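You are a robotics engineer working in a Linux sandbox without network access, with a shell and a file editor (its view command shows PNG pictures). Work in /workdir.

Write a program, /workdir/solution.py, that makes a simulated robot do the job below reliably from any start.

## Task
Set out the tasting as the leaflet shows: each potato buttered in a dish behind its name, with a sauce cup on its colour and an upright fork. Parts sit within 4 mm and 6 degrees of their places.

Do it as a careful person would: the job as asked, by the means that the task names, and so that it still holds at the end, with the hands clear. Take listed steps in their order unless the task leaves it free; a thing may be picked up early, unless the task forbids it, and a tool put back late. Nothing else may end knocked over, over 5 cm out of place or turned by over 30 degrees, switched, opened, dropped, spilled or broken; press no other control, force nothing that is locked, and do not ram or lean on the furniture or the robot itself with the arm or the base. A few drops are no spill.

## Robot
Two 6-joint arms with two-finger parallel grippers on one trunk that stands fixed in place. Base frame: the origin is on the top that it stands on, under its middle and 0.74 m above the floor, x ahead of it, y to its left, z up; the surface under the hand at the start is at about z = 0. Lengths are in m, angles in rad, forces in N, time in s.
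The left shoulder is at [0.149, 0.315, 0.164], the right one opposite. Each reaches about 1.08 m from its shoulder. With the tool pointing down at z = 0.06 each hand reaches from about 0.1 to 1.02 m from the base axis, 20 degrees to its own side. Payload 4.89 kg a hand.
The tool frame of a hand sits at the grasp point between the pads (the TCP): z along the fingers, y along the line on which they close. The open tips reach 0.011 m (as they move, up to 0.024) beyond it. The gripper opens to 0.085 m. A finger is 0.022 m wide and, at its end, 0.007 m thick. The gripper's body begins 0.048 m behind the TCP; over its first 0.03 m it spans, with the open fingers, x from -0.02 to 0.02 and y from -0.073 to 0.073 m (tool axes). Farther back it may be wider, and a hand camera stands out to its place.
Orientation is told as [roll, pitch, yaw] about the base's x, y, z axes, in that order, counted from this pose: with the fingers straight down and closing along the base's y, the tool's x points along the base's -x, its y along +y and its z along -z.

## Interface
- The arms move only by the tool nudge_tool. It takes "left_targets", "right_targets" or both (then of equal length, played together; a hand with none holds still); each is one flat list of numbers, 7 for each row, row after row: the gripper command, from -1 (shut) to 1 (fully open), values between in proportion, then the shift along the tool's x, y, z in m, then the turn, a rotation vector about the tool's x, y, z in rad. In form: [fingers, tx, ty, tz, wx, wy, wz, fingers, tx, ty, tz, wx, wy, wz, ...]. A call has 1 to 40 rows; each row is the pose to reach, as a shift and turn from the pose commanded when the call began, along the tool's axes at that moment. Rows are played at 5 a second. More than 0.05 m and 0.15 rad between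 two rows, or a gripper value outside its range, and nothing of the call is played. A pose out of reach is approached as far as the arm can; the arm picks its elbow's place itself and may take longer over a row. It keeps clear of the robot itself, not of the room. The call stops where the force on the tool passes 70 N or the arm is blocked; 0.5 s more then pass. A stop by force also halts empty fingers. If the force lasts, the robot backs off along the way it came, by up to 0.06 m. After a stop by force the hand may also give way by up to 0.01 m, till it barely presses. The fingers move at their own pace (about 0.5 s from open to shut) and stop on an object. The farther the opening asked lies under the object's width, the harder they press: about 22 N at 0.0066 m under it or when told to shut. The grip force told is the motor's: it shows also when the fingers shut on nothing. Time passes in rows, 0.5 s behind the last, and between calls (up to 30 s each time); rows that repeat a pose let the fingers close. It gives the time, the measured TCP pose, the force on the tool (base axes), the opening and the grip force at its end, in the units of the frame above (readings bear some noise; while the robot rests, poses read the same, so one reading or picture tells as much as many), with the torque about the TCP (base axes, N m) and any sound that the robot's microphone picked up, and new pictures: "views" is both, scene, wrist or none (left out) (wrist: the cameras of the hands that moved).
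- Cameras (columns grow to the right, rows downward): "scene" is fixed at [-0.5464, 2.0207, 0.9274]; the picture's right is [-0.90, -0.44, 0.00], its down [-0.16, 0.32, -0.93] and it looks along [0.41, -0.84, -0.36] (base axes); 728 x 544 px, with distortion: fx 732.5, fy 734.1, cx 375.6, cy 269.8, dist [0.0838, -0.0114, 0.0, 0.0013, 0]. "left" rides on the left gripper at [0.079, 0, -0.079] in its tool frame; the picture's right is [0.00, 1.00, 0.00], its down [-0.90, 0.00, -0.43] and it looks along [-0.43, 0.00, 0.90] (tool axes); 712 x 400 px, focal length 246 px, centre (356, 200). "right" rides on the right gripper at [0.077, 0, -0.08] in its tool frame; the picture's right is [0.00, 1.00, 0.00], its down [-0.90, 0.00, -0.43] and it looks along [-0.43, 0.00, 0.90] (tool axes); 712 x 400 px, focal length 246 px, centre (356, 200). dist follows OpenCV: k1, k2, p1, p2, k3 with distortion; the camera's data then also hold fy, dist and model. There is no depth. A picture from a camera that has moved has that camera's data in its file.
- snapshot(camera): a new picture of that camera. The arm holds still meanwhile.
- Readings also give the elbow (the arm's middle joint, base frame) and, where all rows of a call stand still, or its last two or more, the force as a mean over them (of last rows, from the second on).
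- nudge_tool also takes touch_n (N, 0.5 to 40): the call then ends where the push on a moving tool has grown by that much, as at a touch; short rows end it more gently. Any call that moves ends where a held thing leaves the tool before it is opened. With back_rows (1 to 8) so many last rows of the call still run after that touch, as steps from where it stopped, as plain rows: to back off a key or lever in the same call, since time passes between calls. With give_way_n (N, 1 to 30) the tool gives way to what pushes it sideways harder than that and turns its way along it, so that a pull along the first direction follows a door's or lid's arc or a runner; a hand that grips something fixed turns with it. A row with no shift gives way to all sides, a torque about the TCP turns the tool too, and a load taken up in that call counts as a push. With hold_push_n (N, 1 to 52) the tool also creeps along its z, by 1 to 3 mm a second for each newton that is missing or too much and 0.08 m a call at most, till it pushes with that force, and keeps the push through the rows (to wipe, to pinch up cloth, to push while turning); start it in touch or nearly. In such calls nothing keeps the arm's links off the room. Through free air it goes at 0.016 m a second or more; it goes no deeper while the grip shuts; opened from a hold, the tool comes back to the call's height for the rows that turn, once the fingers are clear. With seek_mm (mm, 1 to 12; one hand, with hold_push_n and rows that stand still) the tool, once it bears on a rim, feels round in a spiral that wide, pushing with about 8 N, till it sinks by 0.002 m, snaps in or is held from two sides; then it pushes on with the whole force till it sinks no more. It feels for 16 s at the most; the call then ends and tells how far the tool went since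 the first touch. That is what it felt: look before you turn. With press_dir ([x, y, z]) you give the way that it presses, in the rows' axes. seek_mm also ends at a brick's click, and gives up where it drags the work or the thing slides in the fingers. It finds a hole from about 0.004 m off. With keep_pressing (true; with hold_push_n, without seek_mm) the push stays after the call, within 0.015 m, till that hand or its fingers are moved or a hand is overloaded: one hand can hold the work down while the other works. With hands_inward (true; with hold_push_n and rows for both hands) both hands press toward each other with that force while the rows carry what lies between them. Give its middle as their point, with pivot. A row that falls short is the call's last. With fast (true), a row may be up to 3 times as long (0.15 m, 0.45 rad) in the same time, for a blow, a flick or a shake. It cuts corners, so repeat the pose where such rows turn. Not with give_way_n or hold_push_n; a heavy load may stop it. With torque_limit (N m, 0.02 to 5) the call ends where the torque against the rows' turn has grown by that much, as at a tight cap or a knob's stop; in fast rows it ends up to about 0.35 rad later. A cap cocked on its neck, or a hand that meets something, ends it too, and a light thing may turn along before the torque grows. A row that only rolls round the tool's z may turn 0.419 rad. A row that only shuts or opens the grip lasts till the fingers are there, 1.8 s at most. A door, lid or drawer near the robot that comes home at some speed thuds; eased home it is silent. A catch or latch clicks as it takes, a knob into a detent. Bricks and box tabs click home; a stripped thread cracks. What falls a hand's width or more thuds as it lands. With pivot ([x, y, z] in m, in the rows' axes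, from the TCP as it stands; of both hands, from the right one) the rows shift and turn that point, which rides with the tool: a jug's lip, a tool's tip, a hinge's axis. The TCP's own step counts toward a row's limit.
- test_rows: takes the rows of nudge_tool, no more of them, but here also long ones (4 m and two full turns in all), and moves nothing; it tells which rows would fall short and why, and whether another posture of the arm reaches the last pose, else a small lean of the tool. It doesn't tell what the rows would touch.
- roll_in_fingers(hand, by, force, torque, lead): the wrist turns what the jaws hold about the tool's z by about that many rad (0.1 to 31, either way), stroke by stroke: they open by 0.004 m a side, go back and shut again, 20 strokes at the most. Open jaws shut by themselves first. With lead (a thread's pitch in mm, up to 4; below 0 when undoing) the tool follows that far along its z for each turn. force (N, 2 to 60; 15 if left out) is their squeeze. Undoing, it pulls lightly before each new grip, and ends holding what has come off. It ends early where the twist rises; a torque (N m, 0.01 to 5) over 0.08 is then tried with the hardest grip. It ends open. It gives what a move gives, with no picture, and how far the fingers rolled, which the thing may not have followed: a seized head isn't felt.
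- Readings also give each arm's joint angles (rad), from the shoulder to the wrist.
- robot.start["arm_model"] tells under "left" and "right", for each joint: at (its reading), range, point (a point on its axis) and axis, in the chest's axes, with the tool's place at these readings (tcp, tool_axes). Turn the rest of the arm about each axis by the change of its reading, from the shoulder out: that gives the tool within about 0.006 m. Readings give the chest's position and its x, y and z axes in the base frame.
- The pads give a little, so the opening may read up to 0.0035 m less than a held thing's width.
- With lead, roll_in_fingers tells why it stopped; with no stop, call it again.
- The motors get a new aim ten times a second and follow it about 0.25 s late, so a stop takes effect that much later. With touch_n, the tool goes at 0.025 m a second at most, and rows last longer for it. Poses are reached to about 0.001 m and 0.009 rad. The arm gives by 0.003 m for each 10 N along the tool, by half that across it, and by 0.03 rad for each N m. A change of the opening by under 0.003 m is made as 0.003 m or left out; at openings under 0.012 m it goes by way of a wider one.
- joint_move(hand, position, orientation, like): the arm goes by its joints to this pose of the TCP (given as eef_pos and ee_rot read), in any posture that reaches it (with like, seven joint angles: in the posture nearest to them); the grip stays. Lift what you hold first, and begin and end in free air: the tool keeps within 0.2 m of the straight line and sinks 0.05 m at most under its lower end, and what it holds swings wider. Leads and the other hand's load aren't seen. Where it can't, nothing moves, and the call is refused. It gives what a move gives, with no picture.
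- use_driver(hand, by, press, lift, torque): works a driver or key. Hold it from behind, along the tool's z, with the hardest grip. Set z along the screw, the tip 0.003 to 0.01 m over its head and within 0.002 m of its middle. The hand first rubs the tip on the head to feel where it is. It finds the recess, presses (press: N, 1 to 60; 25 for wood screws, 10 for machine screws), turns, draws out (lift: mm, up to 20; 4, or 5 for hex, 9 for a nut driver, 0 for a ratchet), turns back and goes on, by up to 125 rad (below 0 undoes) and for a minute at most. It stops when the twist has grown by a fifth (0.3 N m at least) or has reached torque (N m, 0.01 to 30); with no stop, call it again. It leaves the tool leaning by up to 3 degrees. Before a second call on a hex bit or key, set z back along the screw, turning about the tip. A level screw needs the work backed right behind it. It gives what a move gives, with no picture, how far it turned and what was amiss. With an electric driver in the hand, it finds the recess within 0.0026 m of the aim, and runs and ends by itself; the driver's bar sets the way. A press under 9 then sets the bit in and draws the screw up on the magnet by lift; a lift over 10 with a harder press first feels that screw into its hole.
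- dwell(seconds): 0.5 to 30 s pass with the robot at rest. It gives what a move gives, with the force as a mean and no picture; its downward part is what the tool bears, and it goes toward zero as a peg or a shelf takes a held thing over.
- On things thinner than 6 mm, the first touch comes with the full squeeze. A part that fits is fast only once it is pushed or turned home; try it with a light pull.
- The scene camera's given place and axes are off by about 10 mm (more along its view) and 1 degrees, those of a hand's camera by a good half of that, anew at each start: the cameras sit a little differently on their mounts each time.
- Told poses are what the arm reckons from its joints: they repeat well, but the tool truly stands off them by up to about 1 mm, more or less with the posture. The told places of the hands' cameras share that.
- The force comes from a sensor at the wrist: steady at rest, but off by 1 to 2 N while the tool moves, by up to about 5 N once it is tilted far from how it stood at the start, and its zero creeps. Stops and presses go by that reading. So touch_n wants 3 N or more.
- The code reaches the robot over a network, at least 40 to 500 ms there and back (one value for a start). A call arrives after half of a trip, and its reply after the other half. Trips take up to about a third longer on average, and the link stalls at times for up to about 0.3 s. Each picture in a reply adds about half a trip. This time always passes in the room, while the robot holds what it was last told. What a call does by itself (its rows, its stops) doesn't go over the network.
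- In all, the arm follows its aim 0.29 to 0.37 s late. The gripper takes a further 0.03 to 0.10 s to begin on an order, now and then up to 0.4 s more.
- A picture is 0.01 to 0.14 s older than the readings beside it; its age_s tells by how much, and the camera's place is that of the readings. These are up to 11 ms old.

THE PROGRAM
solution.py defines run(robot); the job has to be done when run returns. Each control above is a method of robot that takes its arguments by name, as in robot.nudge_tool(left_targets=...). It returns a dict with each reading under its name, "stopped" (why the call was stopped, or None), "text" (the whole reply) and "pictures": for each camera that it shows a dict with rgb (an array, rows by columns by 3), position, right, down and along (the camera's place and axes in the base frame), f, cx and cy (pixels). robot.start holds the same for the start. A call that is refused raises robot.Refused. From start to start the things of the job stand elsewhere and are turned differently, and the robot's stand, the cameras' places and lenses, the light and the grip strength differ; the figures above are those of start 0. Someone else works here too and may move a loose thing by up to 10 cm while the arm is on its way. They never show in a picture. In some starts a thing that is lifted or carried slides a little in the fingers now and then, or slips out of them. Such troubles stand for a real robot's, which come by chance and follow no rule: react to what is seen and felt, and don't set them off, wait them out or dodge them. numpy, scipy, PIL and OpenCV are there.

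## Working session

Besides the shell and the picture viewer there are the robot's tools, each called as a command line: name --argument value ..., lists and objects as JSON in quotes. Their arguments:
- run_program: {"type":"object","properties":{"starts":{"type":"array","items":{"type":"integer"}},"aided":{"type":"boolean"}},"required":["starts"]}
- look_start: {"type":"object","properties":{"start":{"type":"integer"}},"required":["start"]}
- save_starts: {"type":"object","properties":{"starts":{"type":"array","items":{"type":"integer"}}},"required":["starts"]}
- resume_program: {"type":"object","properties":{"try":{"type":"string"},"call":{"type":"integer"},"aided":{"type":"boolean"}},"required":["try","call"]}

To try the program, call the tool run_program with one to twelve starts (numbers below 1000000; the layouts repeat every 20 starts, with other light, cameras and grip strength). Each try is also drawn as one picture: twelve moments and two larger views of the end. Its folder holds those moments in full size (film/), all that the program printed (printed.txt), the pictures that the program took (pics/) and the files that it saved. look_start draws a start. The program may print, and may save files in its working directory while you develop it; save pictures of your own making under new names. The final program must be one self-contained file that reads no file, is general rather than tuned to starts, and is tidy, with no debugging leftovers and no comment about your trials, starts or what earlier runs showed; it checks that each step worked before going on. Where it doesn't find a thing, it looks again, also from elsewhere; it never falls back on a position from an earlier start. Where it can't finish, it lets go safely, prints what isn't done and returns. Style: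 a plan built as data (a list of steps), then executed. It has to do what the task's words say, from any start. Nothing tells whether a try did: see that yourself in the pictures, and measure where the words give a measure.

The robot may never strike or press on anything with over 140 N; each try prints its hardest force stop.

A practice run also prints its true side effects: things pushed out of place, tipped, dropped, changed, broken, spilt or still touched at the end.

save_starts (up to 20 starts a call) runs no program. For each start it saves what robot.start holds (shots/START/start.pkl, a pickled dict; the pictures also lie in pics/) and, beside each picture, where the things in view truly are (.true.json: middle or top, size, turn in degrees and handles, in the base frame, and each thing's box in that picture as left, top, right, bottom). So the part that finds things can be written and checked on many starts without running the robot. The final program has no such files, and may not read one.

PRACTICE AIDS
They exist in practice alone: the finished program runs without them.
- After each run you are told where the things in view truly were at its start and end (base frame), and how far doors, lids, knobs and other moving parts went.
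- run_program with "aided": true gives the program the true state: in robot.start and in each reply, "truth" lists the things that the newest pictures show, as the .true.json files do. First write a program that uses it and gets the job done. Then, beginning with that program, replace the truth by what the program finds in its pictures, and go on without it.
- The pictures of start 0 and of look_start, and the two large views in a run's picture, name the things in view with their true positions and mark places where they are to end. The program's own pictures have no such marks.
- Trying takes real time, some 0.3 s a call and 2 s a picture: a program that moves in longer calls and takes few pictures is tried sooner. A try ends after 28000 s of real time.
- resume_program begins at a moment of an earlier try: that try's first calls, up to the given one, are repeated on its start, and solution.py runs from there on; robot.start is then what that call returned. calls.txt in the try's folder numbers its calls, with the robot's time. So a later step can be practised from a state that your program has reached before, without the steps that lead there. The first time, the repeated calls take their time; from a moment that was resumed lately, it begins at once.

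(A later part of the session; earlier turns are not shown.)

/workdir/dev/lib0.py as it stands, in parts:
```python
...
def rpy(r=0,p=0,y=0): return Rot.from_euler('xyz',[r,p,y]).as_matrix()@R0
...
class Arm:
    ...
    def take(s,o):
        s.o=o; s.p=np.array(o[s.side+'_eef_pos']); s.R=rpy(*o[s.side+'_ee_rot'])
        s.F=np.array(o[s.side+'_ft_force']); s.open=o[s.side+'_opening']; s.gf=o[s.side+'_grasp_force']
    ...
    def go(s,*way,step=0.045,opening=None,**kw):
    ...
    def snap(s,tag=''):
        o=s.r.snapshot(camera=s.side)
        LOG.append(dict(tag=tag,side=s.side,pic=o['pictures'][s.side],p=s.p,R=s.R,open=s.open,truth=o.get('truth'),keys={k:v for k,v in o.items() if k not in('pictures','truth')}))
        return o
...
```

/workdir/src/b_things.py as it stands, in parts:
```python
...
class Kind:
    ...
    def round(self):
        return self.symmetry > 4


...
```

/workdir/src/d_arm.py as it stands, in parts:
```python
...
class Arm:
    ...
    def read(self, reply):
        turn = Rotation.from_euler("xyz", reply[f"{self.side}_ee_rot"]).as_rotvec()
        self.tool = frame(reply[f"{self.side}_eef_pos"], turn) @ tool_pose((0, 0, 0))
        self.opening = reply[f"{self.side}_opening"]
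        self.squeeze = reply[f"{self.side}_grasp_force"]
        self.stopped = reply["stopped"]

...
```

```bash
cd /workdir; for d in runs/012*; do echo $d; cat $d/out.txt; done
```

```text
runs/012_start10
strength 35.2
wedge 0.002 baked russet potato 41.6/7.1(0.4)^41.3/0.1! 41.3/0.0(1.2)^41.3/0.1 41.3/0.5(0.3)^41.3/0.0 41.3/0.0(-0.1)^41.3/0.1 41.3/0.0(1.3)^41.3/0.1 41.3/0.1(0.4)^41.3/0.0 41.3/0.0(0.7)^41.3/0.0 41.3/0.1(0.5)^41.3/0.0 41.3/0.1(0.3)^41.3/0.0 41.3/0.0(0.6)^41.3/0.1
wedge 0.0027 baked red potato 41.9/2.8(-0.2)^41.9/2.9 41.6/0.3(0.7)^41.6/0.0 41.6/0.0(0.7)^41.6/0.1 41.6/0.1(0.6)^41.6/0.1 41.6/0.0(-0.1)^41.6/0.0 41.6/0.0(0.5)^41.6/0.0 41.6/0.2(-0.1)^41.6/0.1 41.6/0.1(0.6)^41.6/0.0 41.6/0.0(0.3)^41.6/0.0 41.6/0.0(0.2)^41.6/0.1
light 0.0008 baked gold potato 44.6/1.9^42.2/0.5 42.9/0.0^40.9/0.0 42.2/1.2^41.9/0.1 42.2/0.9^41.9/0.1 42.9/1.5^42.9/1.8 42.9/1.1^42.2/0.1 42.2/1.9^42.2/2.1 42.2/0.8^41.9/0.0 42.9/0.6^42.2/0.0 42.9/0.4^42.2/0.1
runs/012_start31
strength 19.8
wedge 0.002 baked russet potato 39.2/17.0(6.9)^41.0/0.0 41.8/1.8(2.7)^41.8/1.8 42.1/1.6(3.4)^41.0/0.0 41.8/1.4(2.3)^41.8/1.3 42.1/0.9(1.5)^41.0/0.0 41.8/1.4(3.2)^41.8/0.9 42.1/0.5(1.2)^41.0/0.0 41.8/1.8(2.4)^41.8/1.4 42.1/1.0(2.9)^41.8/0.1 41.8/1.9(3.0)^41.8/1.6
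wedge 0.0027 baked red potato 43.6/0.3(0.0)^42.5/2.7 42.5/4.9(5.4)^42.5/3.9 42.5/3.6(3.5)^42.8/2.7 42.5/4.3(4.7)^42.5/3.8 42.8/3.2(4.8)^42.5/3.5 42.8/3.5(4.0)^42.8/3.3 42.8/3.5(2.9)^42.5/2.8 42.8/3.1(3.2)^42.8/2.7 42.8/3.7(2.7)^42.5/2.6 42.8/3.2(2.6)^42.5/3.3
light 0.0008 baked gold potato 42.8/1.8^42.1/0.1 42.8/1.4^42.8/1.3 44.3/0.1!^42.8/2.3
runs/012_start32
strength 34.6
wedge 0.002 baked russet potato 43.9/9.0(27.6)^41.1/0.0 43.9/14.9(22.4)^41.1/0.1! 41.1/0.1(1.4)^41.1/0.0 41.1/0.4(1.2)^41.1/0.0 42.1/2.8(4.0)^41.6/1.2 41.6/3.5(5.7)^41.1/1.8 42.1/2.5(4.1)^42.1/1.5 41.6/3.2(4.8)^41.6/1.8 42.1/2.9(4.7)^42.1/1.1 41.6/3.6(5.5)^41.6/2.3
wedge 0.0027 baked red potato 41.1/0.5(-0.3)^41.1/1.0 41.1/1.4(1.8)^41.1/0.7 41.6/1.2(1.0)^41.1/0.5 41.6/0.8(1.3)^41.1/0.0 41.6/0.1(0.8)^41.6/0.1 41.1/2.0(2.2)^41.1/1.1 41.1/1.4(3.1)^41.1/0.6 41.1/1.2(1.9)^41.1/0.8 41.6/1.3(2.3)^41.1/0.1 41.6/0.9(0.2)^41.1/0.1
light 0.0008 baked gold potato 42.1/5.2^42.1/4.7 42.9/0.8^42.9/1.0 42.4/2.3^42.4/2.6 41.6/5.7^41.6/6.1 42.1/6.3^41.6/5.9 41.6/5.5^41.6/5.7 42.9/1.7^42.9/1.1 42.1/5.1^42.1/5.0 42.1/5.3^42.1/5.5 42.1/5.5^41.6/6.0
```

```bash
cd /workdir; cat > dev/e10.py <<'E'

import builtins
_f=open('out.txt','w')
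def print(*a): pass
def say(*a,**k): builtins.print(*a,file=_f,flush=True,**k)
def tip(o): return 0.011+np.sqrt(0.057**2-(o/2-0.0055)**2)-0.0434
LOW=13.5; N=9
def run(robot):
    R=Arm(robot,'right')
    def pose(t,dz=0):
        Q=rpy(0,0,np.radians((t['yaw']+45)%90-45)); return np.array([*t['centre'][:2],.004+(LOW+dz)/1e3+tip(.042)]),Q
    def rd(): return f'{R.gf}{"!" if R.o["stopped"] else ""}'
    def fingers(*ss):
        R.take(robot.nudge_tool(right_targets=[v for s in ss for v in (s/85*2-1,0,0,0,0,0,0)])); R.grip=ss[-1]/85*2-1
    def now(name): return [t for t in R.snap()['truth'] if t['name']==name][0]
    R.go((R.cp,None),opening=0); say('strength',R.gf)
    R.go(([0.38,-.33,0.2],rpy(0,0.3,0)),opening=.085)
    for p in [t for t in R.snap()['truth'] if 'baked' in t['name']]:
        R.go(([*R.cp[:2],.12],None),pose(p,70),opening=.057); p=now(p['name']); R.go(pose(p,70)); 
        if not R.go(pose(p),touch_n=5,step=.005): say('blocked'); continue
        say(p['name'])
        for k in range(N):
            out=[]
            for a in np.arange(43.2,40.5,-.2):
                fingers(a+4.5,a); out.append(rd())
                if R.gf>=2.5: break
            else: say('  DENTED',*out); break
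            op=R.open
            R.go((R.cp+[0,0,.02],None),pose(p,.3),step=.005)
            say('  ',*out,f'@{a:.1f}>{op*1e3:.1f} ^{rd()}')
        fingers(55)
    R.go((R.cp+[0,0,.1],None))
E
cat dev/lib0.py dev/e10.py > solution.py
```

```text
(no output)
```

run_program --starts '[10,31,32]' --aided true

```text
start 10: the program ran to its end; ended at 285 s after 168 calls; force stops 0; side effects: tb potato0 broken; picture: runs/013_start10/film.png
truly, at the start (base frame, m): tasting board middle [0.334, 0.018, 0.012], turned -90.0 degrees; oval dish middle [0.271, 0.326, 0.013], turned -94.0 degrees; baked russet potato middle [0.415, -0.269, 0.021], turned -4.0 degrees; butter cube middle [0.245, -0.41, 0.013], turned -95.0 degrees; orange sauce cup middle [0.321, 0.492, 0.021], turned -96.0 degrees; tasting fork middle [0.206, -0.234, 0.055], turned -98.0 degrees; oval dish middle [0.28, 0.416, 0.013], turned -99.0 degrees; baked red potato middle [0.304, -0.254, 0.021], turned -11.0 degrees; butter cube middle [0.301, -0.418, 0.013], turned -102.0 degrees; white sauce cup middle [0.464, 0.477, 0.021], turned -96.0 degrees; tasting fork middle [0.2, -0.278, 0.055], turned -98.0 degrees; oval dish middle [0.406, 0.312, 0.013], turned -97.0 degrees; baked gold potato middle [0.404, -0.35, 0.021], turned -6.0 degrees; butter cube middle [0.356, -0.425, 0.013], turned -97.0 degrees; green sauce cup middle [0.249, 0.5, 0.021], turned -96.0 degrees; tasting fork middle [0.194, -0.321, 0.055], turned -98.0 degrees
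truly, at the end (base frame, m): tasting board middle [0.334, 0.018, 0.012], turned -90.0 degrees; oval dish middle [0.271, 0.326, 0.013], turned -94.0 degrees; baked russet potato middle [0.414, -0.269, 0.021], turned -3.0 degrees; butter cube middle [0.245, -0.41, 0.013], turned -95.0 degrees; orange sauce cup middle [0.321, 0.492, 0.021], turned -96.0 degrees; tasting fork middle [0.206, -0.234, 0.055], turned -98.0 degrees; oval dish middle [0.28, 0.416, 0.013], turned -99.0 degrees; baked red potato middle [0.303, -0.253, 0.021], turned -10.0 degrees; butter cube middle [0.301, -0.418, 0.013], turned -102.0 degrees; white sauce cup middle [0.464, 0.477, 0.021], turned -96.0 degrees; tasting fork middle [0.2, -0.278, 0.055], turned -98.0 degrees; oval dish middle [0.406, 0.312, 0.013], turned -97.0 degrees; baked gold potato middle [0.404, -0.35, 0.021], turned -7.0 degrees; butter cube middle [0.356, -0.425, 0.013], turned -97.0 degrees; green sauce cup middle [0.249, 0.5, 0.021], turned -96.0 degrees; tasting fork middle [0.194, -0.321, 0.055], turned -98.0 degrees

start 31: the program ran to its end; ended at 170 s after 112 calls; force stops 0; side effects: none; picture: runs/013_start31/film.png
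truly, at the start (base frame, m): tasting board middle [0.322, 0.018, 0.012], turned -87.0 degrees; oval dish middle [0.256, 0.309, 0.013], turned -89.0 degrees; baked russet potato middle [0.42, -0.256, 0.021], turned 3.0 degrees; butter cube middle [0.268, -0.416, 0.013], turned -88.0 degrees; orange sauce cup middle [0.292, 0.478, 0.021], turned -91.0 degrees; tasting fork middle [0.208, -0.246, 0.055], turned -91.0 degrees; oval dish middle [0.258, 0.399, 0.013], turned -94.0 degrees; baked red potato middle [0.308, -0.254, 0.021], turned -4.0 degrees; butter cube middle [0.324, -0.417, 0.013], turned -95.0 degrees; white sauce cup middle [0.436, 0.475, 0.021], turned -91.0 degrees; tasting fork middle [0.207, -0.29, 0.055], turned -91.0 degrees; oval dish middle [0.392, 0.306, 0.013], turned -92.0 degrees; baked gold potato middle [0.419, -0.338, 0.021], turned 1.0 degrees; butter cube middle [0.38, -0.418, 0.013], turned -90.0 degrees; green sauce cup middle [0.22, 0.48, 0.021], turned -91.0 degrees; tasting fork middle [0.206, -0.334, 0.055], turned -91.0 degrees
truly, at the end (base frame, m): tasting board middle [0.322, 0.018, 0.012], turned -87.0 degrees; oval dish middle [0.256, 0.309, 0.013], turned -89.0 degrees; baked russet potato middle [0.42, -0.256, 0.021], turned 3.0 degrees; butter cube middle [0.268, -0.416, 0.013], turned -88.0 degrees; orange sauce cup middle [0.292, 0.478, 0.021], turned -91.0 degrees; tasting fork middle [0.208, -0.246, 0.055], turned -91.0 degrees; oval dish middle [0.258, 0.399, 0.013], turned -94.0 degrees; baked red potato middle [0.304, -0.255, 0.021], turned -4.0 degrees; butter cube middle [0.324, -0.417, 0.013], turned -95.0 degrees; white sauce cup middle [0.436, 0.475, 0.021], turned -91.0 degrees; tasting fork middle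 [0.207, -0.29, 0.055], turned -91.0 degrees; oval dish middle [0.392, 0.306, 0.013], turned -92.0 degrees; baked gold potato middle [0.418, -0.338, 0.021], turned -2.0 degrees; butter cube middle [0.38, -0.418, 0.013], turned -90.0 degrees; green sauce cup middle [0.22, 0.48, 0.021], turned -91.0 degrees; tasting fork middle [0.206, -0.334, 0.055], turned -91.0 degrees

start 32: the program ran to its end; ended at 230 s after 147 calls; force stops 0; side effects: none; picture: runs/013_start32/film.png
truly, at the start (base frame, m): tasting board middle [0.32, 0.029, 0.012], turned -91.0 degrees; oval dish middle [0.263, 0.282, 0.013], turned -88.0 degrees; baked russet potato middle [0.413, -0.284, 0.021], turned 3.0 degrees; butter cube middle [0.261, -0.444, 0.013], turned -88.0 degrees; orange sauce cup middle [0.295, 0.452, 0.021], turned -90.0 degrees; tasting fork middle [0.201, -0.274, 0.055], turned -91.0 degrees; oval dish middle [0.263, 0.372, 0.013], turned -93.0 degrees; baked red potato middle [0.301, -0.282, 0.021], turned -4.0 degrees; butter cube middle [0.317, -0.445, 0.013], turned -95.0 degrees; white sauce cup middle [0.439, 0.452, 0.021], turned -90.0 degrees; tasting fork middle [0.2, -0.318, 0.055], turned -91.0 degrees; oval dish middle [0.399, 0.282, 0.013], turned -91.0 degrees; baked gold potato middle [0.412, -0.366, 0.021], turned 1.0 degrees; butter cube middle [0.373, -0.446, 0.013], turned -90.0 degrees; green sauce cup middle [0.223, 0.452, 0.021], turned -90.0 degrees; tasting fork middle [0.199, -0.362, 0.055], turned -91.0 degrees
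truly, at the end (base frame, m): tasting board middle [0.32, 0.029, 0.012], turned -91.0 degrees; oval dish middle [0.263, 0.282, 0.013], turned -88.0 degrees; baked russet potato middle [0.412, -0.283, 0.021], turned 5.0 degrees; butter cube middle [0.261, -0.444, 0.013], turned -88.0 degrees; orange sauce cup middle [0.295, 0.452, 0.021], turned -90.0 degrees; tasting fork middle [0.201, -0.274, 0.055], turned -91.0 degrees; oval dish middle [0.263, 0.372, 0.013], turned -93.0 degrees; baked red potato middle [0.298, -0.281, 0.021], turned -4.0 degrees; butter cube middle [0.317, -0.445, 0.013], turned -95.0 degrees; white sauce cup middle [0.439, 0.452, 0.021], turned -90.0 degrees; tasting fork middle [0.2, -0.318, 0.055], turned -91.0 degrees; oval dish middle [0.399, 0.282, 0.013], turned -91.0 degrees; baked gold potato middle [0.428, -0.34, 0.021], turned 3.0 degrees; butter cube middle [0.373, -0.446, 0.013], turned -90.0 degrees; green sauce cup middle [0.223, 0.452, 0.021], turned -90.0 degrees; tasting fork middle [0.199, -0.362, 0.055], turned -91.0 degrees
```

```bash
cd /workdir; for d in runs/013*; do echo $d; cat $d/out.txt; done
```

```text
runs/013_start10
strength 35.2
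baked russet potato
   0.7 0.3 0.8 0.8 2.3 2.5 @42.2>42.9 ^1.8
   0.1 1.5 0.5 0.9 2.1 4.9 @42.2>41.9 ^4.8
   0.3 0.8 1.3 1.8 1.3 1.2 2.3 2.8 @41.8>42.9 ^2.9
   0.2 0.6 1.8 0.8 2.1 1.3 5.6 @42.0>41.9 ^5.6
   0.4 0.1 0.4 1.6 0.7 2.6 @42.2>42.9 ^1.9
   0.5 0.5 1.6 1.0 2.4 1.1 2.4 2.2 2.7 @41.6>42.2 ^3.3
  DENTED 0.5 0.0 0.4 1.6 1.2 1.9 2.1 0.1! 0.0 0.1 0.0 0.5 0.1 0.1
baked red potato
   1.1 0.8 0.6 1.4 1.4 1.7 5.2 @42.0>41.9 ^5.4
   0.5 1.0 1.1 1.9 5.1 @42.4>42.2 ^4.9
   0.4 2.0 1.1 1.8 1.4 2.8 @42.2>42.9 ^2.5
   0.0 0.2 1.0 1.5 1.7 5.0 @42.2>41.9 ^4.4
   0.4 0.7 1.3 1.2 2.3 1.7 4.9 @42.0>41.9 ^4.6
   0.5 0.0 1.7 1.0 2.1 5.0 @42.2>41.9 ^4.8
   0.2 0.1 1.7 1.2 2.0 5.4 @42.2>41.9 ^4.8
   0.7 0.3 1.1 1.0 1.9 2.7 @42.2>42.9 ^2.2
   0.4 0.4 1.1 1.4 1.8 4.6 @42.2>42.2 ^4.8
baked gold potato
   0.4 0.4 1.0 0.9 0.9 0.9 1.9 5.5 @41.8>41.6 ^5.5
  DENTED 0.1 0.4 0.3 1.7 1.1 2.4 1.5 1.6 2.4 0.0! 0.0 0.3 0.1 0.0
runs/013_start31
strength 19.8
baked russet potato
   1.0 0.2 1.1 1.8 0.0! 0.8 1.1 1.2 1.9 1.6 1.4! 19.8 @41.0>40.0 ^1.2!
  DENTED 0.0 0.1 0.0 0.0 0.0 0.0 0.1 0.3 0.7 0.0 0.1 0.4 0.7 2.0
baked red potato
   1.0 0.6 1.7 1.6 0.0! 0.0! 2.1! 2.1! 2.9! @41.6>42.8 ^2.7
   0.5 2.0 0.1 1.6 1.3 2.3 2.4 1.9 2.4 3.1 @41.4>42.8 ^0.5!
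  DENTED 0.0 0.0 0.1 0.0 0.1 0.0 0.1 0.0 0.0 0.0 0.1 0.2 0.1 0.1
baked gold potato
   1.0 0.3 0.0 0.5 1.1 17.4 @42.2>40.3 ^0.8!
   0.1 0.0 0.0 0.0 0.6 0.5 1.4 0.1 4.0! @41.6>41.8 ^4.5
  DENTED 0.0 0.7 0.4 0.1 1.0 0.2 1.3 1.9 2.1 1.7 2.1! 0.7! 2.1! 2.1!
runs/013_start32
strength 34.6
baked russet potato
   0.6 0.6 1.6 1.0 1.8 5.4 @42.2>42.1 ^5.7
   0.3 0.9 1.8 1.2 1.8 2.6 @42.2>42.9 ^3.3
   0.7 1.9 0.2 2.1 1.0 2.9 @42.2>42.9 ^2.4
   1.7 0.4 0.3 1.9 1.6 5.5 @42.2>42.1 ^5.3
   0.1 1.2 0.3 1.5 2.5 @42.4>42.9 ^2.5
   0.4 1.7 0.5 0.6 1.2 2.1 2.8 @42.0>42.9 ^2.5
   0.3 0.1 1.3 0.7 1.9 2.8 @42.2>42.9 ^2.8
  DENTED 0.3 1.6 1.2 2.1 1.0 2.3 0.1! 0.0 0.1 0.0 0.2 0.0 0.1 1.1
baked red potato
   0.5 2.2 1.1 1.7 1.0 2.8 @42.2>43.2 ^2.0
   0.6 1.2 1.2 0.8 2.0 1.8 2.9 @42.0>42.9 ^2.8
   0.6 0.1 0.9 1.5 1.9 2.5 @42.2>43.2 ^2.3
   0.5 1.0 0.7 1.2 2.0 0.1! 0.4 0.1 1.6 0.9 0.5 1.3 1.3 5.5 @40.6>40.8 ^5.2
   0.1 0.1 0.0 0.0 0.0 0.0 0.1 0.0 0.4 0.1 1.6 1.3 1.8 2.6 @40.6>41.6 ^2.5
  DENTED 0.1 0.0 0.0 0.0 0.0 0.1 0.2 0.0 0.8 0.6 0.5 1.5 1.5 1.7
blocked
```

```bash
cd /workdir; cat > dev/e11.py <<'E'

import builtins
_f=open('out.txt','w')
def print(*a): pass
def say(*a,**k): builtins.print(*a,file=_f,flush=True,**k)
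def tip(o): return 0.011+np.sqrt(0.057**2-(o/2-0.0055)**2)-0.0434
LOW=13
def run(robot):
    R=Arm(robot,'right')
    def pose(t,dz=0):
        Q=rpy(0,0,np.radians((t['yaw']+45)%90-45)); return np.array([*t['centre'][:2],.004+(LOW+dz)/1e3+tip(.042)]),Q
    def rd(): return f'{R.open*1e3:.1f}/{R.gf}{"!" if R.o["stopped"] else ""}'
    def fingers(*ss):
        R.take(robot.nudge_tool(right_targets=[v for s in ss for v in (s/85*2-1,0,0,0,0,0,0)])); R.grip=ss[-1]/85*2-1
    def now(name): return [t for t in R.snap()['truth'] if t['name']==name][0]
    def sync(): R.cp,R.cR=R.p.copy(),R.R.copy()
    def goto(p):
        R.go(([*R.cp[:2],.09],None),pose(p,50),opening=.057); p=now(p['name']); R.go(pose(p,50))
        return p if R.go(pose(p),touch_n=5,step=.005) else None
    R.go(([0.38,-.33,0.2],rpy(0,0.3,0)),opening=.085)
    for i,p in enumerate([t for t in R.snap()['truth'] if 'baked' in t['name']]):
        p=goto(p) or goto(p); say(p['name'])
        if i==0:
            for k in range(8):
                try: o=robot.roll_in_fingers(hand='right',by=-0.1 if k%2==0 else -0.3,force=4,lead=-1.0)
                except Exception as e: say(e); break
                R.take(o); sync(); say('  roll',rd(),o['right_ee_rot'],o['right_eef_pos'],o['clock'])
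                if k==0: say(o['text'][:700])
                if R.gf>1:
                    R.take(robot.dwell(seconds=2)); a=rd()
                    R.go((R.cp+[0,0,.02],None),opening=R.open-.0007,step=.005); b=rd(); R.go((R.cp-[0,0,.02],None),step=.005,touch_n=3); say('    ',a,b,rd())
                fingers(52); p=goto(p) or goto(p)
        if i==1:
            for k in range(8):
                out=[]
                for j in range(6):
                    fingers(46+j%3,42.55); out.append(rd())
                    if R.gf>=1.7: break
                R.go(pose(p,8),step=.002); out.append('^'+rd())
                q,Q=pose(p,8); R.go(*[(q+[0,0,.02],Q),(q,Q)]*5,step=.01); out.append('~'+rd()); out.append(now(p['name'])['foot_top_z'][0])
                R.go(pose(p),step=.002,touch_n=3); say('  ',*out)
        if i==2:
            out=[]
            for k in range(14):
                fingers(47); fingers(40.4); out.append(rd())
            say('  ',*out)
        fingers(55)
    R.go((R.cp+[0,0,.1],None))
E
cat dev/lib0.py dev/e11.py > solution.py
```

```text
(no output)
```

run_program --starts '[10,31]' --aided true

```text
start 10: the program crashed; ended at 97 s after 45 calls; force stops 0; side effects: tb potato0 broken; picture: runs/014_start10/film.png
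truly, at the start (base frame, m): tasting board middle [0.334, 0.018, 0.012], turned -90.0 degrees; oval dish middle [0.271, 0.326, 0.013], turned -94.0 degrees; baked russet potato middle [0.415, -0.269, 0.021], turned -4.0 degrees; butter cube middle [0.245, -0.41, 0.013], turned -95.0 degrees; orange sauce cup middle [0.321, 0.492, 0.021], turned -96.0 degrees; tasting fork middle [0.206, -0.234, 0.055], turned -98.0 degrees; oval dish middle [0.28, 0.416, 0.013], turned -99.0 degrees; baked red potato middle [0.304, -0.254, 0.021], turned -11.0 degrees; butter cube middle [0.301, -0.418, 0.013], turned -102.0 degrees; white sauce cup middle [0.464, 0.477, 0.021], turned -96.0 degrees; tasting fork middle [0.2, -0.278, 0.055], turned -98.0 degrees; oval dish middle [0.406, 0.312, 0.013], turned -97.0 degrees; baked gold potato middle [0.404, -0.35, 0.021], turned -6.0 degrees; butter cube middle [0.356, -0.425, 0.013], turned -97.0 degrees; green sauce cup middle [0.249, 0.5, 0.021], turned -96.0 degrees; tasting fork middle [0.194, -0.321, 0.055], turned -98.0 degrees
truly, at the end (base frame, m): tasting board middle [0.334, 0.018, 0.012], turned -90.0 degrees; oval dish middle [0.271, 0.326, 0.013], turned -94.0 degrees; baked russet potato middle [0.423, -0.253, 0.021], turned 50.0 degrees; butter cube middle [0.245, -0.41, 0.013], turned -95.0 degrees; orange sauce cup middle [0.321, 0.492, 0.021], turned -96.0 degrees; tasting fork middle [0.206, -0.234, 0.055], turned -98.0 degrees; oval dish middle [0.28, 0.416, 0.013], turned -99.0 degrees; baked red potato middle [0.304, -0.254, 0.021], turned -11.0 degrees; butter cube middle [0.301, -0.418, 0.013], turned -102.0 degrees; white sauce cup middle [0.464, 0.477, 0.021], turned -96.0 degrees; tasting fork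 middle [0.2, -0.278, 0.055], turned -98.0 degrees; oval dish middle [0.406, 0.312, 0.013], turned -97.0 degrees; baked gold potato middle [0.404, -0.35, 0.021], turned -6.0 degrees; butter cube middle [0.356, -0.425, 0.013], turned -97.0 degrees; green sauce cup middle [0.249, 0.5, 0.021], turned -96.0 degrees; tasting fork middle [0.194, -0.321, 0.055], turned -98.0 degrees
Traceback (most recent call last):
  File "solution.py", line 74, in run
    fingers(52); p=goto(p) or goto(p)
                   ~~~~^^^
  File "solution.py", line 60, in goto
    R.go(([*R.cp[:2],.09],None),pose(p,50),opening=.057); p=now(p['name']); R.go(pose(p,50))
                                ~~~~^^^^^^
  File "solution.py", line 53, in pose
    Q=rpy(0,0,np.radians((t['yaw']+45)%90-45)); return np.array([*t['centre'][:2],.004+(LOW+dz)/1e3+tip(.042)]),Q
                          ~^^^^^^^
TypeError: 'NoneType' object is not subscriptable

start 31: the program crashed; ended at 77 s after 39 calls; force stops 0; side effects: tb potato0 broken; picture: runs/014_start31/film.png
truly, at the start (base frame, m): tasting board middle [0.322, 0.018, 0.012], turned -87.0 degrees; oval dish middle [0.256, 0.309, 0.013], turned -89.0 degrees; baked russet potato middle [0.42, -0.256, 0.021], turned 3.0 degrees; butter cube middle [0.268, -0.416, 0.013], turned -88.0 degrees; orange sauce cup middle [0.292, 0.478, 0.021], turned -91.0 degrees; tasting fork middle [0.208, -0.246, 0.055], turned -91.0 degrees; oval dish middle [0.258, 0.399, 0.013], turned -94.0 degrees; baked red potato middle [0.308, -0.254, 0.021], turned -4.0 degrees; butter cube middle [0.324, -0.417, 0.013], turned -95.0 degrees; white sauce cup middle [0.436, 0.475, 0.021], turned -91.0 degrees; tasting fork middle [0.207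, -0.29, 0.055], turned -91.0 degrees; oval dish middle [0.392, 0.306, 0.013], turned -92.0 degrees; baked gold potato middle [0.419, -0.338, 0.021], turned 1.0 degrees; butter cube middle [0.38, -0.418, 0.013], turned -90.0 degrees; green sauce cup middle [0.22, 0.48, 0.021], turned -91.0 degrees; tasting fork middle [0.206, -0.334, 0.055], turned -91.0 degrees
truly, at the end (base frame, m): tasting board middle [0.322, 0.018, 0.012], turned -87.0 degrees; oval dish middle [0.256, 0.309, 0.013], turned -89.0 degrees; baked russet potato middle [0.429, -0.245, 0.021], turned 49.0 degrees; butter cube middle [0.268, -0.416, 0.013], turned -88.0 degrees; orange sauce cup middle [0.292, 0.478, 0.021], turned -91.0 degrees; tasting fork middle [0.208, -0.246, 0.055], turned -91.0 degrees; oval dish middle [0.258, 0.399, 0.013], turned -94.0 degrees; baked red potato middle [0.308, -0.254, 0.021], turned -4.0 degrees; butter cube middle [0.324, -0.417, 0.013], turned -95.0 degrees; white sauce cup middle [0.436, 0.475, 0.021], turned -91.0 degrees; tasting fork middle [0.207, -0.29, 0.055], turned -91.0 degrees; oval dish middle [0.392, 0.306, 0.013], turned -92.0 degrees; baked gold potato middle [0.419, -0.338, 0.021], turned 1.0 degrees; butter cube middle [0.38, -0.418, 0.013], turned -90.0 degrees; green sauce cup middle [0.22, 0.48, 0.021], turned -91.0 degrees; tasting fork middle [0.206, -0.334, 0.055], turned -91.0 degrees
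Traceback (most recent call last):
  File "solution.py", line 74, in run
    fingers(52); p=goto(p) or goto(p)
                   ~~~~^^^
  File "solution.py", line 60, in goto
    R.go(([*R.cp[:2],.09],None),pose(p,50),opening=.057); p=now(p['name']); R.go(pose(p,50))
                                ~~~~^^^^^^
  File "solution.py", line 53, in pose
    Q=rpy(0,0,np.radians((t['yaw']+45)%90-45)); return np.array([*t['centre'][:2],.004+(LOW+dz)/1e3+tip(.042)]),Q
                          ~^^^^^^^
TypeError: 'NoneType' object is not subscriptable
```

```bash
cd /workdir; for d in runs/014*; do echo $d; cat $d/out.txt; done
```

```text
runs/014_start10
baked russet potato
  roll 38.9/0.0 [-0.002, 0.0, 0.032] [0.4143, -0.269, 0.0415] 14.7
clock: 14.7
left_eef_pos: [0.5445, 0.1358, 0.3048]
left_ee_rot: [0.0, -0.002, 0.0]
left_ft_force: [-0.1, -0.3, -0.1]
left_mean force: [0.13, -0.21, 0.34]
left_ft_torque: [0.03, -0.01, 0.0]
left_opening: 0.0851
left_grasp_force: 0.2
left_joint angles: [0.29, 0.129, 0.0, 1.539, 1.672, 1.573, 0.29]
left_elbow: [0.1111, 0.3979, 0.5849]
right_eef_pos: [0.4143, -0.269, 0.0415]
right_ee_rot: [-0.002, 0.0, 0.032]
right_ft_force: [-0.2, 0.3, 0.1]
right_mean force: [-0.14, 0.17, 0.03]
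right_ft_torque: [-0.04, -0.03, 0.0]
right_opening: 0.0389
right_grasp_force: 0.0
right_joint angles: [0.047, 0.037, 0.0, 2.428, 2.463, 1.573, 0.017]
right_elbow: [0.0749, -0.4119, 0.589]
chest position: [-0.0, 0.0001, 0
  roll 37.3/0.0 [0.002, -0.002, 0.346] [0.4142, -0.269, 0.0403] 27.4
  roll 31.7/0.1 [0.0, 0.0, 0.452] [0.4131, -0.2684, 0.04] 40.6
  roll 31.4/0.1 [-0.002, 0.002, 0.757] [0.4133, -0.2664, 0.0394] 53.4
  roll 31.4/0.0 [0.002, -0.002, 0.866] [0.4123, -0.2667, 0.0402] 67.0
  roll 0.0/32.4! [-0.005, -0.002, -0.7] [0.4108, -0.267, 0.0621] 88.0
     0.0/32.3 0.0/32.2 0.0/32.5!
runs/014_start31
baked russet potato
  roll 53.6/0.0 [-0.002, -0.003, 0.148] [0.4199, -0.256, 0.0401] 14.0
clock: 14.0
left_eef_pos: [0.5425, 0.1436, 0.3378]
left_ee_rot: [0.0, 0.0, 0.0]
left_ft_force: [0.0, 0.1, 0.0]
left_mean force: [0.03, -0.03, -0.01]
left_ft_torque: [-0.03, 0.0, -0.01]
left_opening: 0.0853
left_grasp_force: 0.1
left_joint angles: [0.278, 0.112, 0.0, 1.475, 1.588, 1.571, 0.278]
left_elbow: [0.1041, 0.4001, 0.5859]
right_eef_pos: [0.4199, -0.256, 0.0401]
right_ee_rot: [-0.002, -0.003, 0.148]
right_ft_force: [-0.2, 0.9, 0.0]
right_mean force: [-0.11, 0.9, 0.05]
right_ft_torque: [-0.14, -0.04, 0.0]
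right_opening: 0.0536
right_grasp_force: 0.0
right_joint angles: [0.082, 0.063, 0.0, 2.405, 2.471, 1.573, -0.066]
right_elbow: [0.086, -0.411, 0.5881]
chest position: [0.0002, -0.0, 0
  roll 51.8/0.1 [0.005, 0.005, 0.464] [0.4199, -0.2561, 0.0401] 25.8
  roll 51.1/0.0 [0.0, -0.002, 0.552] [0.4195, -0.2556, 0.0407] 38.3
  roll 50.4/0.1 [-0.003, 0.002, 0.855] [0.4188, -0.2561, 0.0398] 50.1
  roll 0.0/17.7! [0.0, 0.003, -0.7] [0.4184, -0.2567, 0.0615] 69.4
     0.0/17.8 0.0/17.2 0.0/17.4!
```

```bash
cd /workdir; python - <<'E'
s=open('dev/e11.py').read()
a=s.index("        if i==0:"); b=s.index("        if i==1:")
s=s[:a]+s[b:].replace("if i==1:","if i in(0,2):").replace("if i==2:","if i==1:")
open('dev/e11.py','w').write(s)
E
cat dev/lib0.py dev/e11.py > solution.py
```

```text
(no output)
```

run_program --starts '[10,31]' --aided true

```text
start 10: the program ran to its end; ended at 349 s after 178 calls; force stops 0; side effects: tb potato1 broken; picture: runs/015_start10/film.png
truly, at the start (base frame, m): tasting board middle [0.334, 0.018, 0.012], turned -90.0 degrees; oval dish middle [0.271, 0.326, 0.013], turned -94.0 degrees; baked russet potato middle [0.415, -0.269, 0.021], turned -4.0 degrees; butter cube middle [0.245, -0.41, 0.013], turned -95.0 degrees; orange sauce cup middle [0.321, 0.492, 0.021], turned -96.0 degrees; tasting fork middle [0.206, -0.234, 0.055], turned -98.0 degrees; oval dish middle [0.28, 0.416, 0.013], turned -99.0 degrees; baked red potato middle [0.304, -0.254, 0.021], turned -11.0 degrees; butter cube middle [0.301, -0.418, 0.013], turned -102.0 degrees; white sauce cup middle [0.464, 0.477, 0.021], turned -96.0 degrees; tasting fork middle [0.2, -0.278, 0.055], turned -98.0 degrees; oval dish middle [0.406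, 0.312, 0.013], turned -97.0 degrees; baked gold potato middle [0.404, -0.35, 0.021], turned -6.0 degrees; butter cube middle [0.356, -0.425, 0.013], turned -97.0 degrees; green sauce cup middle [0.249, 0.5, 0.021], turned -96.0 degrees; tasting fork middle [0.194, -0.321, 0.055], turned -98.0 degrees
truly, at the end (base frame, m): tasting board middle [0.334, 0.018, 0.012], turned -90.0 degrees; oval dish middle [0.271, 0.326, 0.013], turned -94.0 degrees; baked russet potato middle [0.414, -0.268, 0.021], turned -3.0 degrees; butter cube middle [0.245, -0.41, 0.013], turned -95.0 degrees; orange sauce cup middle [0.321, 0.492, 0.021], turned -96.0 degrees; tasting fork middle [0.206, -0.234, 0.055], turned -98.0 degrees; oval dish middle [0.28, 0.416, 0.013], turned -99.0 degrees; baked red potato middle [0.304, -0.254, 0.021], turned -11.0 degrees; butter cube middle [0.301, -0.418, 0.013], turned -102.0 degrees; white sauce cup middle [0.464, 0.477, 0.021], turned -96.0 degrees; tasting fork middle [0.2, -0.278, 0.055], turned -98.0 degrees; oval dish middle [0.406, 0.312, 0.013], turned -97.0 degrees; baked gold potato middle [0.403, -0.35, 0.021], turned -11.0 degrees; butter cube middle [0.356, -0.425, 0.013], turned -97.0 degrees; green sauce cup middle [0.249, 0.5, 0.021], turned -96.0 degrees; tasting fork middle [0.194, -0.321, 0.055], turned -98.0 degrees

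start 31: the program ran to its end; ended at 377 s after 206 calls; force stops 0; side effects: none; picture: runs/015_start31/film.png
truly, at the start (base frame, m): tasting board middle [0.322, 0.018, 0.012], turned -87.0 degrees; oval dish middle [0.256, 0.309, 0.013], turned -89.0 degrees; baked russet potato middle [0.42, -0.256, 0.021], turned 3.0 degrees; butter cube middle [0.268, -0.416, 0.013], turned -88.0 degrees; orange sauce cup middle [0.292, 0.478, 0.021], turned -91.0 degrees; tasting fork middle [0.208, -0.246, 0.055], turned -91.0 degrees; oval dish middle [0.258, 0.399, 0.013], turned -94.0 degrees; baked red potato middle [0.308, -0.254, 0.021], turned -4.0 degrees; butter cube middle [0.324, -0.417, 0.013], turned -95.0 degrees; white sauce cup middle [0.436, 0.475, 0.021], turned -91.0 degrees; tasting fork middle [0.207, -0.29, 0.055], turned -91.0 degrees; oval dish middle [0.392, 0.306, 0.013], turned -92.0 degrees; baked gold potato middle [0.419, -0.338, 0.021], turned 1.0 degrees; butter cube middle [0.38, -0.418, 0.013], turned -90.0 degrees; green sauce cup middle [0.22, 0.48, 0.021], turned -91.0 degrees; tasting fork middle [0.206, -0.334, 0.055], turned -91.0 degrees
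truly, at the end (base frame, m): tasting board middle [0.322, 0.018, 0.012], turned -87.0 degrees; oval dish middle [0.256, 0.309, 0.013], turned -89.0 degrees; baked russet potato middle [0.419, -0.256, 0.021], turned 6.0 degrees; butter cube middle [0.268, -0.416, 0.013], turned -88.0 degrees; orange sauce cup middle [0.292, 0.478, 0.021], turned -91.0 degrees; tasting fork middle [0.208, -0.246, 0.055], turned -91.0 degrees; oval dish middle [0.258, 0.399, 0.013], turned -94.0 degrees; baked red potato middle [0.307, -0.254, 0.021], turned -4.0 degrees; butter cube middle [0.324, -0.417, 0.013], turned -95.0 degrees; white sauce cup middle [0.436, 0.475, 0.021], turned -91.0 degrees; tasting fork middle [0.207, -0.29, 0.055], turned -91.0 degrees; oval dish middle [0.392, 0.306, 0.013], turned -92.0 degrees; baked gold potato middle [0.415, -0.338, 0.021], turned -4.0 degrees; butter cube middle [0.38, -0.418, 0.013], turned -90.0 degrees; green sauce cup middle [0.22, 0.48, 0.021], turned -91.0 degrees; tasting fork middle [0.206, -0.334, 0.055], turned -91.0 degrees
```

```bash
cd /workdir; for d in runs/015*; do echo $d; cat $d/out.txt; done
```

```text
runs/015_start10
baked russet potato
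   43.6/1.0 43.2/1.8 ^43.2/1.7 ~43.2/1.5 0.012
   43.2/1.2 43.6/0.5 43.2/2.1 ^43.2/2.2 ~43.2/2.0 0.012
   43.2/1.4 43.6/1.6 43.2/1.8 ^43.2/1.9 ~43.2/2.0 0.012
   43.2/2.2 ^43.2/2.0 ~43.2/1.9 0.012
   43.2/1.0 43.6/1.1 43.2/2.0 ^43.2/1.6 ~43.2/1.7 0.011
   43.6/0.9 42.9/2.0 ^42.9/2.2 ~42.9/1.6 0.012
   43.2/1.5 43.6/1.5 43.2/2.0 ^42.9/1.5 ~42.9/1.9 0.012
   43.2/1.2 43.6/0.6 43.2/1.7 ^43.2/1.3 ~43.2/1.1 0.012
baked red potato
   40.9/0.2! 40.9/0.1 40.9/0.0 40.9/0.1 40.9/0.1 40.9/0.1 40.9/0.0 40.9/0.0 40.9/0.0 40.9/0.1 40.9/0.1 40.9/0.1 40.9/0.1 40.9/0.1
baked gold potato
   43.2/0.8 43.2/0.6 42.9/1.2 43.2/0.8 43.2/1.1 42.9/1.8 ^42.9/1.1 ~42.9/1.3 0.012
   43.2/1.6 43.2/1.5 42.9/1.6 43.2/1.1 43.2/0.5 43.2/0.9 ^43.2/0.1 ~43.2/0.1 0.004
   43.2/0.4 43.2/0.0 43.2/0.1 42.9/0.3 43.2/0.2 43.2/0.4 ^42.9/0.1 ~42.9/0.0 0.004
   42.9/0.7 42.9/0.4 42.9/0.2 43.2/0.1 43.2/0.0 43.2/0.1 ^43.2/0.0 ~43.2/0.0 0.004
   43.2/0.0 43.2/0.1 43.2/0.1 42.9/1.3 42.9/0.2 42.9/0.0 ^42.9/0.1 ~42.9/0.0 0.004
   42.9/0.1 42.9/0.0 42.9/0.0 42.9/0.0 42.9/0.1 43.2/0.0 ^43.2/0.0 ~42.9/0.1 0.004
   42.9/0.1 42.2/0.1 42.2/0.5 42.2/0.1 42.2/0.1 42.2/0.2 ^42.2/0.0 ~42.2/0.0 0.004
   42.2/0.1 42.2/0.0 42.2/0.0 42.2/0.2 42.2/0.1 42.2/0.0 ^42.2/0.1 ~42.2/0.0 0.004
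runs/015_start31
baked russet potato
   43.2/0.1! 43.2/0.2 43.2/0.6 43.2/0.6 43.2/0.1 42.8/0.9 ^42.8/1.2 ~42.8/1.2 0.012
   43.2/0.7 43.2/0.1 43.2/0.8 42.8/1.3 42.8/1.2 43.2/1.3 ^42.8/0.0 ~42.8/0.2 0.004
   43.2/0.0 42.8/0.7 42.8/0.8 42.8/1.0 43.2/0.3 43.2/0.0 ^42.8/0.1 ~42.8/0.0 0.004
   42.8/1.2 43.2/0.9 43.2/0.1 43.2/0.6 43.2/0.5 43.2/0.7 ^43.2/0.0 ~43.2/0.1 0.004
   42.8/1.3 43.2/0.7 43.2/0.5 43.2/0.1 42.8/0.6 43.2/0.2 ^42.8/0.1 ~42.8/0.0 0.004
   43.2/0.5 42.8/0.4 43.2/0.7 43.2/0.2 43.2/0.0 43.2/0.2 ^43.2/0.1 ~42.8/0.1 0.004
   43.2/0.0 43.2/0.2 43.2/0.0 43.2/0.0 42.8/0.0 43.2/0.5 ^42.8/0.1 ~42.8/0.1 0.004
   43.2/0.1 42.8/0.0 43.2/0.5 43.2/0.0 43.2/0.1 43.2/0.0 ^43.2/0.1 ~43.2/0.1 0.004
baked red potato
   42.5/3.9 42.5/4.9 42.5/4.9 42.1/5.3 42.1/5.5 42.5/4.9 42.8/3.7 42.1/6.5 42.5/3.2 42.1/5.9! 42.5/4.0! 42.1/3.3! 42.1/3.9 42.1/2.3
baked gold potato
   43.2/1.0 43.2/0.3 43.2/1.1 43.2/1.2 43.2/1.6 43.2/0.3 ^42.8/0.0 ~42.8/0.1 0.004
   43.2/0.5 42.8/1.0 42.8/0.9 43.2/0.1 43.2/0.0 42.8/0.9 ^42.5/0.0 ~42.5/0.5 0.004
   42.5/0.0 42.5/0.0 42.5/0.0 42.5/0.1 42.5/0.1 42.5/0.1 ^42.5/0.0 ~42.5/0.1 0.004
   42.8/0.0 42.8/0.2 42.8/0.1 42.8/0.1 42.8/0.0 42.8/0.0 ^42.8/0.1 ~42.8/0.0 0.004
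   42.8/0.0 42.8/0.0 42.8/0.1 42.8/0.0 42.8/0.1 42.8/0.1 ^42.8/0.2 ~42.8/0.1 0.004
   42.8/0.1 42.8/0.1 42.8/0.1 42.8/0.0 42.8/0.1 43.2/0.1 ^43.2/0.0 ~43.2/0.1 0.004
   43.2/0.0 43.2/0.0 43.2/0.0 43.2/0.1 42.8/0.1 42.8/0.1 ^42.8/0.0 ~42.8/0.1 0.004
   42.8/0.1 42.8/0.1 42.5/0.4 42.5/0.1 42.8/0.1 42.8/0.0 ^42.8/0.0 ~42.8/0.1 0.004
```

```bash
cd /workdir; python - <<'E'
s=open('dev/e11.py').read()
a=s.index("        if i in(0,2):"); b=s.index("        fingers(55)")
s=s[:a]+'''        out=[]
        for k in range(12):
            fingers(48.5); fingers(top[i]); a=rd(); fingers(top[i]-step); out.append(a[:4]+'>'+rd())
            if k%3==0: R.go(pose(p,15),pose(p,.3),step=.005); out[-1]+='^'+rd()
        say('  ',*out)
'''+s[b:]
s=s.replace("    for i,p in enumerate(","""    step=None; top=(44.7,44.7,44.3)
    for d in(.6,.9,1.1,1.3,1.6,1.8,2.1):
        o=[]
        for j in range(2): fingers(48.5); fingers(44.7); a=R.open; fingers(44.7-d); o.append(round((a-R.open)*1e3,1))
        say(d,o,rd())
        if min(o)>2 and not step: step=d+.1
    for i,p in enumerate(""")
open('dev/e12.py','w').write(s)
E
cat dev/lib0.py dev/e12.py > solution.py
```

```text
(no output)
```

run_program --starts '[10,31]' --aided true

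```text
start 10: the program ran to its end; ended at 243 s after 180 calls; force stops 0; side effects: none; picture: runs/016_start10/film.png
truly, at the start (base frame, m): tasting board middle [0.334, 0.018, 0.012], turned -90.0 degrees; oval dish middle [0.271, 0.326, 0.013], turned -94.0 degrees; baked russet potato middle [0.415, -0.269, 0.021], turned -4.0 degrees; butter cube middle [0.245, -0.41, 0.013], turned -95.0 degrees; orange sauce cup middle [0.321, 0.492, 0.021], turned -96.0 degrees; tasting fork middle [0.206, -0.234, 0.055], turned -98.0 degrees; oval dish middle [0.28, 0.416, 0.013], turned -99.0 degrees; baked red potato middle [0.304, -0.254, 0.021], turned -11.0 degrees; butter cube middle [0.301, -0.418, 0.013], turned -102.0 degrees; white sauce cup middle [0.464, 0.477, 0.021], turned -96.0 degrees; tasting fork middle [0.2, -0.278, 0.055], turned -98.0 degrees; oval dish middle [0.406, 0.312, 0.013], turned -97.0 degrees; baked gold potato middle [0.404, -0.35, 0.021], turned -6.0 degrees; butter cube middle [0.356, -0.425, 0.013], turned -97.0 degrees; green sauce cup middle [0.249, 0.5, 0.021], turned -96.0 degrees; tasting fork middle [0.194, -0.321, 0.055], turned -98.0 degrees
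truly, at the end (base frame, m): tasting board middle [0.334, 0.018, 0.012], turned -90.0 degrees; oval dish middle [0.271, 0.326, 0.013], turned -94.0 degrees; baked russet potato middle [0.415, -0.269, 0.021], turned -4.0 degrees; butter cube middle [0.245, -0.41, 0.013], turned -95.0 degrees; orange sauce cup middle [0.321, 0.492, 0.021], turned -96.0 degrees; tasting fork middle [0.206, -0.234, 0.055], turned -98.0 degrees; oval dish middle [0.28, 0.416, 0.013], turned -99.0 degrees; baked red potato middle [0.304, -0.254, 0.021], turned -11.0 degrees; butter cube middle [0.301, -0.418, 0.013], turned -102.0 degrees; white sauce cup middle [0.464, 0.477, 0.021], turned -96.0 degrees; tasting fork middle [0.2, -0.278, 0.055], turned -98.0 degrees; oval dish middle [0.406, 0.312, 0.013], turned -97.0 degrees; baked gold potato middle [0.404, -0.35, 0.021], turned -6.0 degrees; butter cube middle [0.356, -0.425, 0.013], turned -97.0 degrees; green sauce cup middle [0.249, 0.5, 0.021], turned -96.0 degrees; tasting fork middle [0.194, -0.321, 0.055], turned -98.0 degrees

start 31: the program crashed; ended at 63 s after 52 calls; force stops 0; side effects: none; picture: runs/016_start31/film.png
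truly, at the start (base frame, m): tasting board middle [0.322, 0.018, 0.012], turned -87.0 degrees; oval dish middle [0.256, 0.309, 0.013], turned -89.0 degrees; baked russet potato middle [0.42, -0.256, 0.021], turned 3.0 degrees; butter cube middle [0.268, -0.416, 0.013], turned -88.0 degrees; orange sauce cup middle [0.292, 0.478, 0.021], turned -91.0 degrees; tasting fork middle [0.208, -0.246, 0.055], turned -91.0 degrees; oval dish middle [0.258, 0.399, 0.013], turned -94.0 degrees; baked red potato middle [0.308, -0.254, 0.021], turned -4.0 degrees; butter cube middle [0.324, -0.417, 0.013], turned -95.0 degrees; white sauce cup middle [0.436, 0.475, 0.021], turned -91.0 degrees; tasting fork middle [0.207, -0.29, 0.055], turned -91.0 degrees; oval dish middle [0.392, 0.306, 0.013], turned -92.0 degrees; baked gold potato middle [0.419, -0.338, 0.021], turned 1.0 degrees; butter cube middle [0.38, -0.418, 0.013], turned -90.0 degrees; green sauce cup middle [0.22, 0.48, 0.021], turned -91.0 degrees; tasting fork middle [0.206, -0.334, 0.055], turned -91.0 degrees
truly, at the end (base frame, m): tasting board middle [0.322, 0.018, 0.012], turned -87.0 degrees; oval dish middle [0.256, 0.309, 0.013], turned -89.0 degrees; baked russet potato middle [0.42, -0.256, 0.021], turned 3.0 degrees; butter cube middle [0.268, -0.416, 0.013], turned -88.0 degrees; orange sauce cup middle [0.292, 0.478, 0.021], turned -91.0 degrees; tasting fork middle [0.208, -0.246, 0.055], turned -91.0 degrees; oval dish middle [0.258, 0.399, 0.013], turned -94.0 degrees; baked red potato middle [0.308, -0.254, 0.021], turned -4.0 degrees; butter cube middle [0.324, -0.417, 0.013], turned -95.0 degrees; white sauce cup middle [0.436, 0.475, 0.021], turned -91.0 degrees; tasting fork middle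 [0.207, -0.29, 0.055], turned -91.0 degrees; oval dish middle [0.392, 0.306, 0.013], turned -92.0 degrees; baked gold potato middle [0.425, -0.309, 0.021], turned -1.0 degrees; butter cube middle [0.38, -0.418, 0.013], turned -90.0 degrees; green sauce cup middle [0.22, 0.48, 0.021], turned -91.0 degrees; tasting fork middle [0.206, -0.334, 0.055], turned -91.0 degrees
Traceback (most recent call last):
  File "solution.py", line 70, in run
    p=goto(p) or goto(p); say(p['name'])
                              ~^^^^^^^^
TypeError: 'NoneType' object is not subscriptable
```

```bash
cd /workdir; for d in runs/016*; do echo $d; cat $d/out.txt; done
```

```text
runs/016_start10
0.6 [0.0, 0.0] 45.2/0.2
0.9 [0.0, 0.0] 45.2/0.1
1.1 [0.0, 0.0] 45.2/0.0
1.3 [0.0, 0.0] 45.2/0.1
1.6 [3.3, 3.3] 41.9/0.0
1.8 [3.3, 3.3] 41.9/0.0
2.1 [3.3, 3.3] 41.9/0.0
baked russet potato
   45.2>42.9/2.4^42.9/2.1 44.6>44.6/0.1 44.6>44.6/0.0 44.6>44.6/0.0^44.6/0.0 44.6>44.6/0.0 44.6>44.6/0.0 44.6>44.6/0.0^44.6/0.1 44.6>44.6/0.1 44.6>44.6/0.0 44.6>44.6/0.0^44.6/0.0 44.6>44.6/0.1 44.6>44.6/0.1
baked red potato
   44.6>44.6/0.1^44.6/0.1 44.6>44.6/0.0 44.6>44.6/0.0 44.6>44.6/0.1^44.6/0.1 44.6>44.6/0.1 44.6>44.6/0.0 44.6>44.6/0.0^44.6/0.0 44.6>44.6/0.0 44.6>44.6/0.1 44.6>44.6/0.0^44.6/0.2 44.6>44.6/0.1 44.6>44.6/0.0
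baked gold potato
   44.6>44.6/0.1^44.6/0.0 44.6>44.6/0.1 44.6>44.6/0.0 44.6>44.6/0.1^44.6/0.0 44.6>44.6/0.1 44.6>44.6/0.1 44.6>44.6/0.1^44.6/0.1 44.6>44.6/0.0 44.6>44.6/0.0 44.6>44.6/0.0^44.6/0.0 44.6>44.6/0.2 44.6>44.6/0.0
runs/016_start31
0.6 [0.0, 0.0] 45.4/0.0
0.9 [0.0, 0.0] 45.4/0.1
1.1 [0.0, 0.0] 45.4/0.0
1.3 [0.0, 0.0] 45.4/0.1
1.6 [3.3, 3.3] 42.1/0.1
1.8 [3.3, 3.3] 42.1/0.0
2.1 [2.5, 2.5] 42.1/0.0
```

```bash
cd /workdir; python - <<'E'
s=open('dev/e11.py').read()
a=s.index("        if i in(0,2):"); b=s.index("        fingers(55)")
s=s[:a]+'''        out=[]
        for k in range(14):
            fingers(48.3+k%3*.4,44.3+k%2*.4); a=rd(); o=R.open*1e3
            for d in(2.1,2.35,2.6):
                fingers(o-d)
                if R.open*1e3<o-.8 or R.gf>.6: break
            out.append(f'{a[:4]}-{d}>'+rd())
            if k%3==0: R.go(pose(p,15),pose(p,.3),step=.005); out[-1]+='^'+rd()[5:]
        say('  ',*out)
'''+s[b:]
s=s.replace("p=goto(p) or goto(p); say","p=goto(p) or goto(p) or goto(p) or goto(p); say").replace("touch_n=5,step=.005","touch_n=5,step=.003").replace("def print(*a): pass","def print(*a):\n    if len(a)>3 and a[-1]: say(*a)")
open('dev/e12.py','w').write(s)
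E
cat dev/lib0.py dev/e12.py > solution.py; tail -12 runs/016_start31/calls.txt | cut -c1-200
```

```text
41 49.1 s nudge_tool
42 50.2 s nudge_tool
43 51.2 s nudge_tool
44 51.4 s snapshot
45 53.5 s nudge_tool
46 53.7 s snapshot
47 54.8 s nudge_tool
48 57.5 s nudge_tool
49 58.7 s nudge_tool
50 58.9 s snapshot
51 59.9 s nudge_tool
52 62.7 s nudge_tool
```

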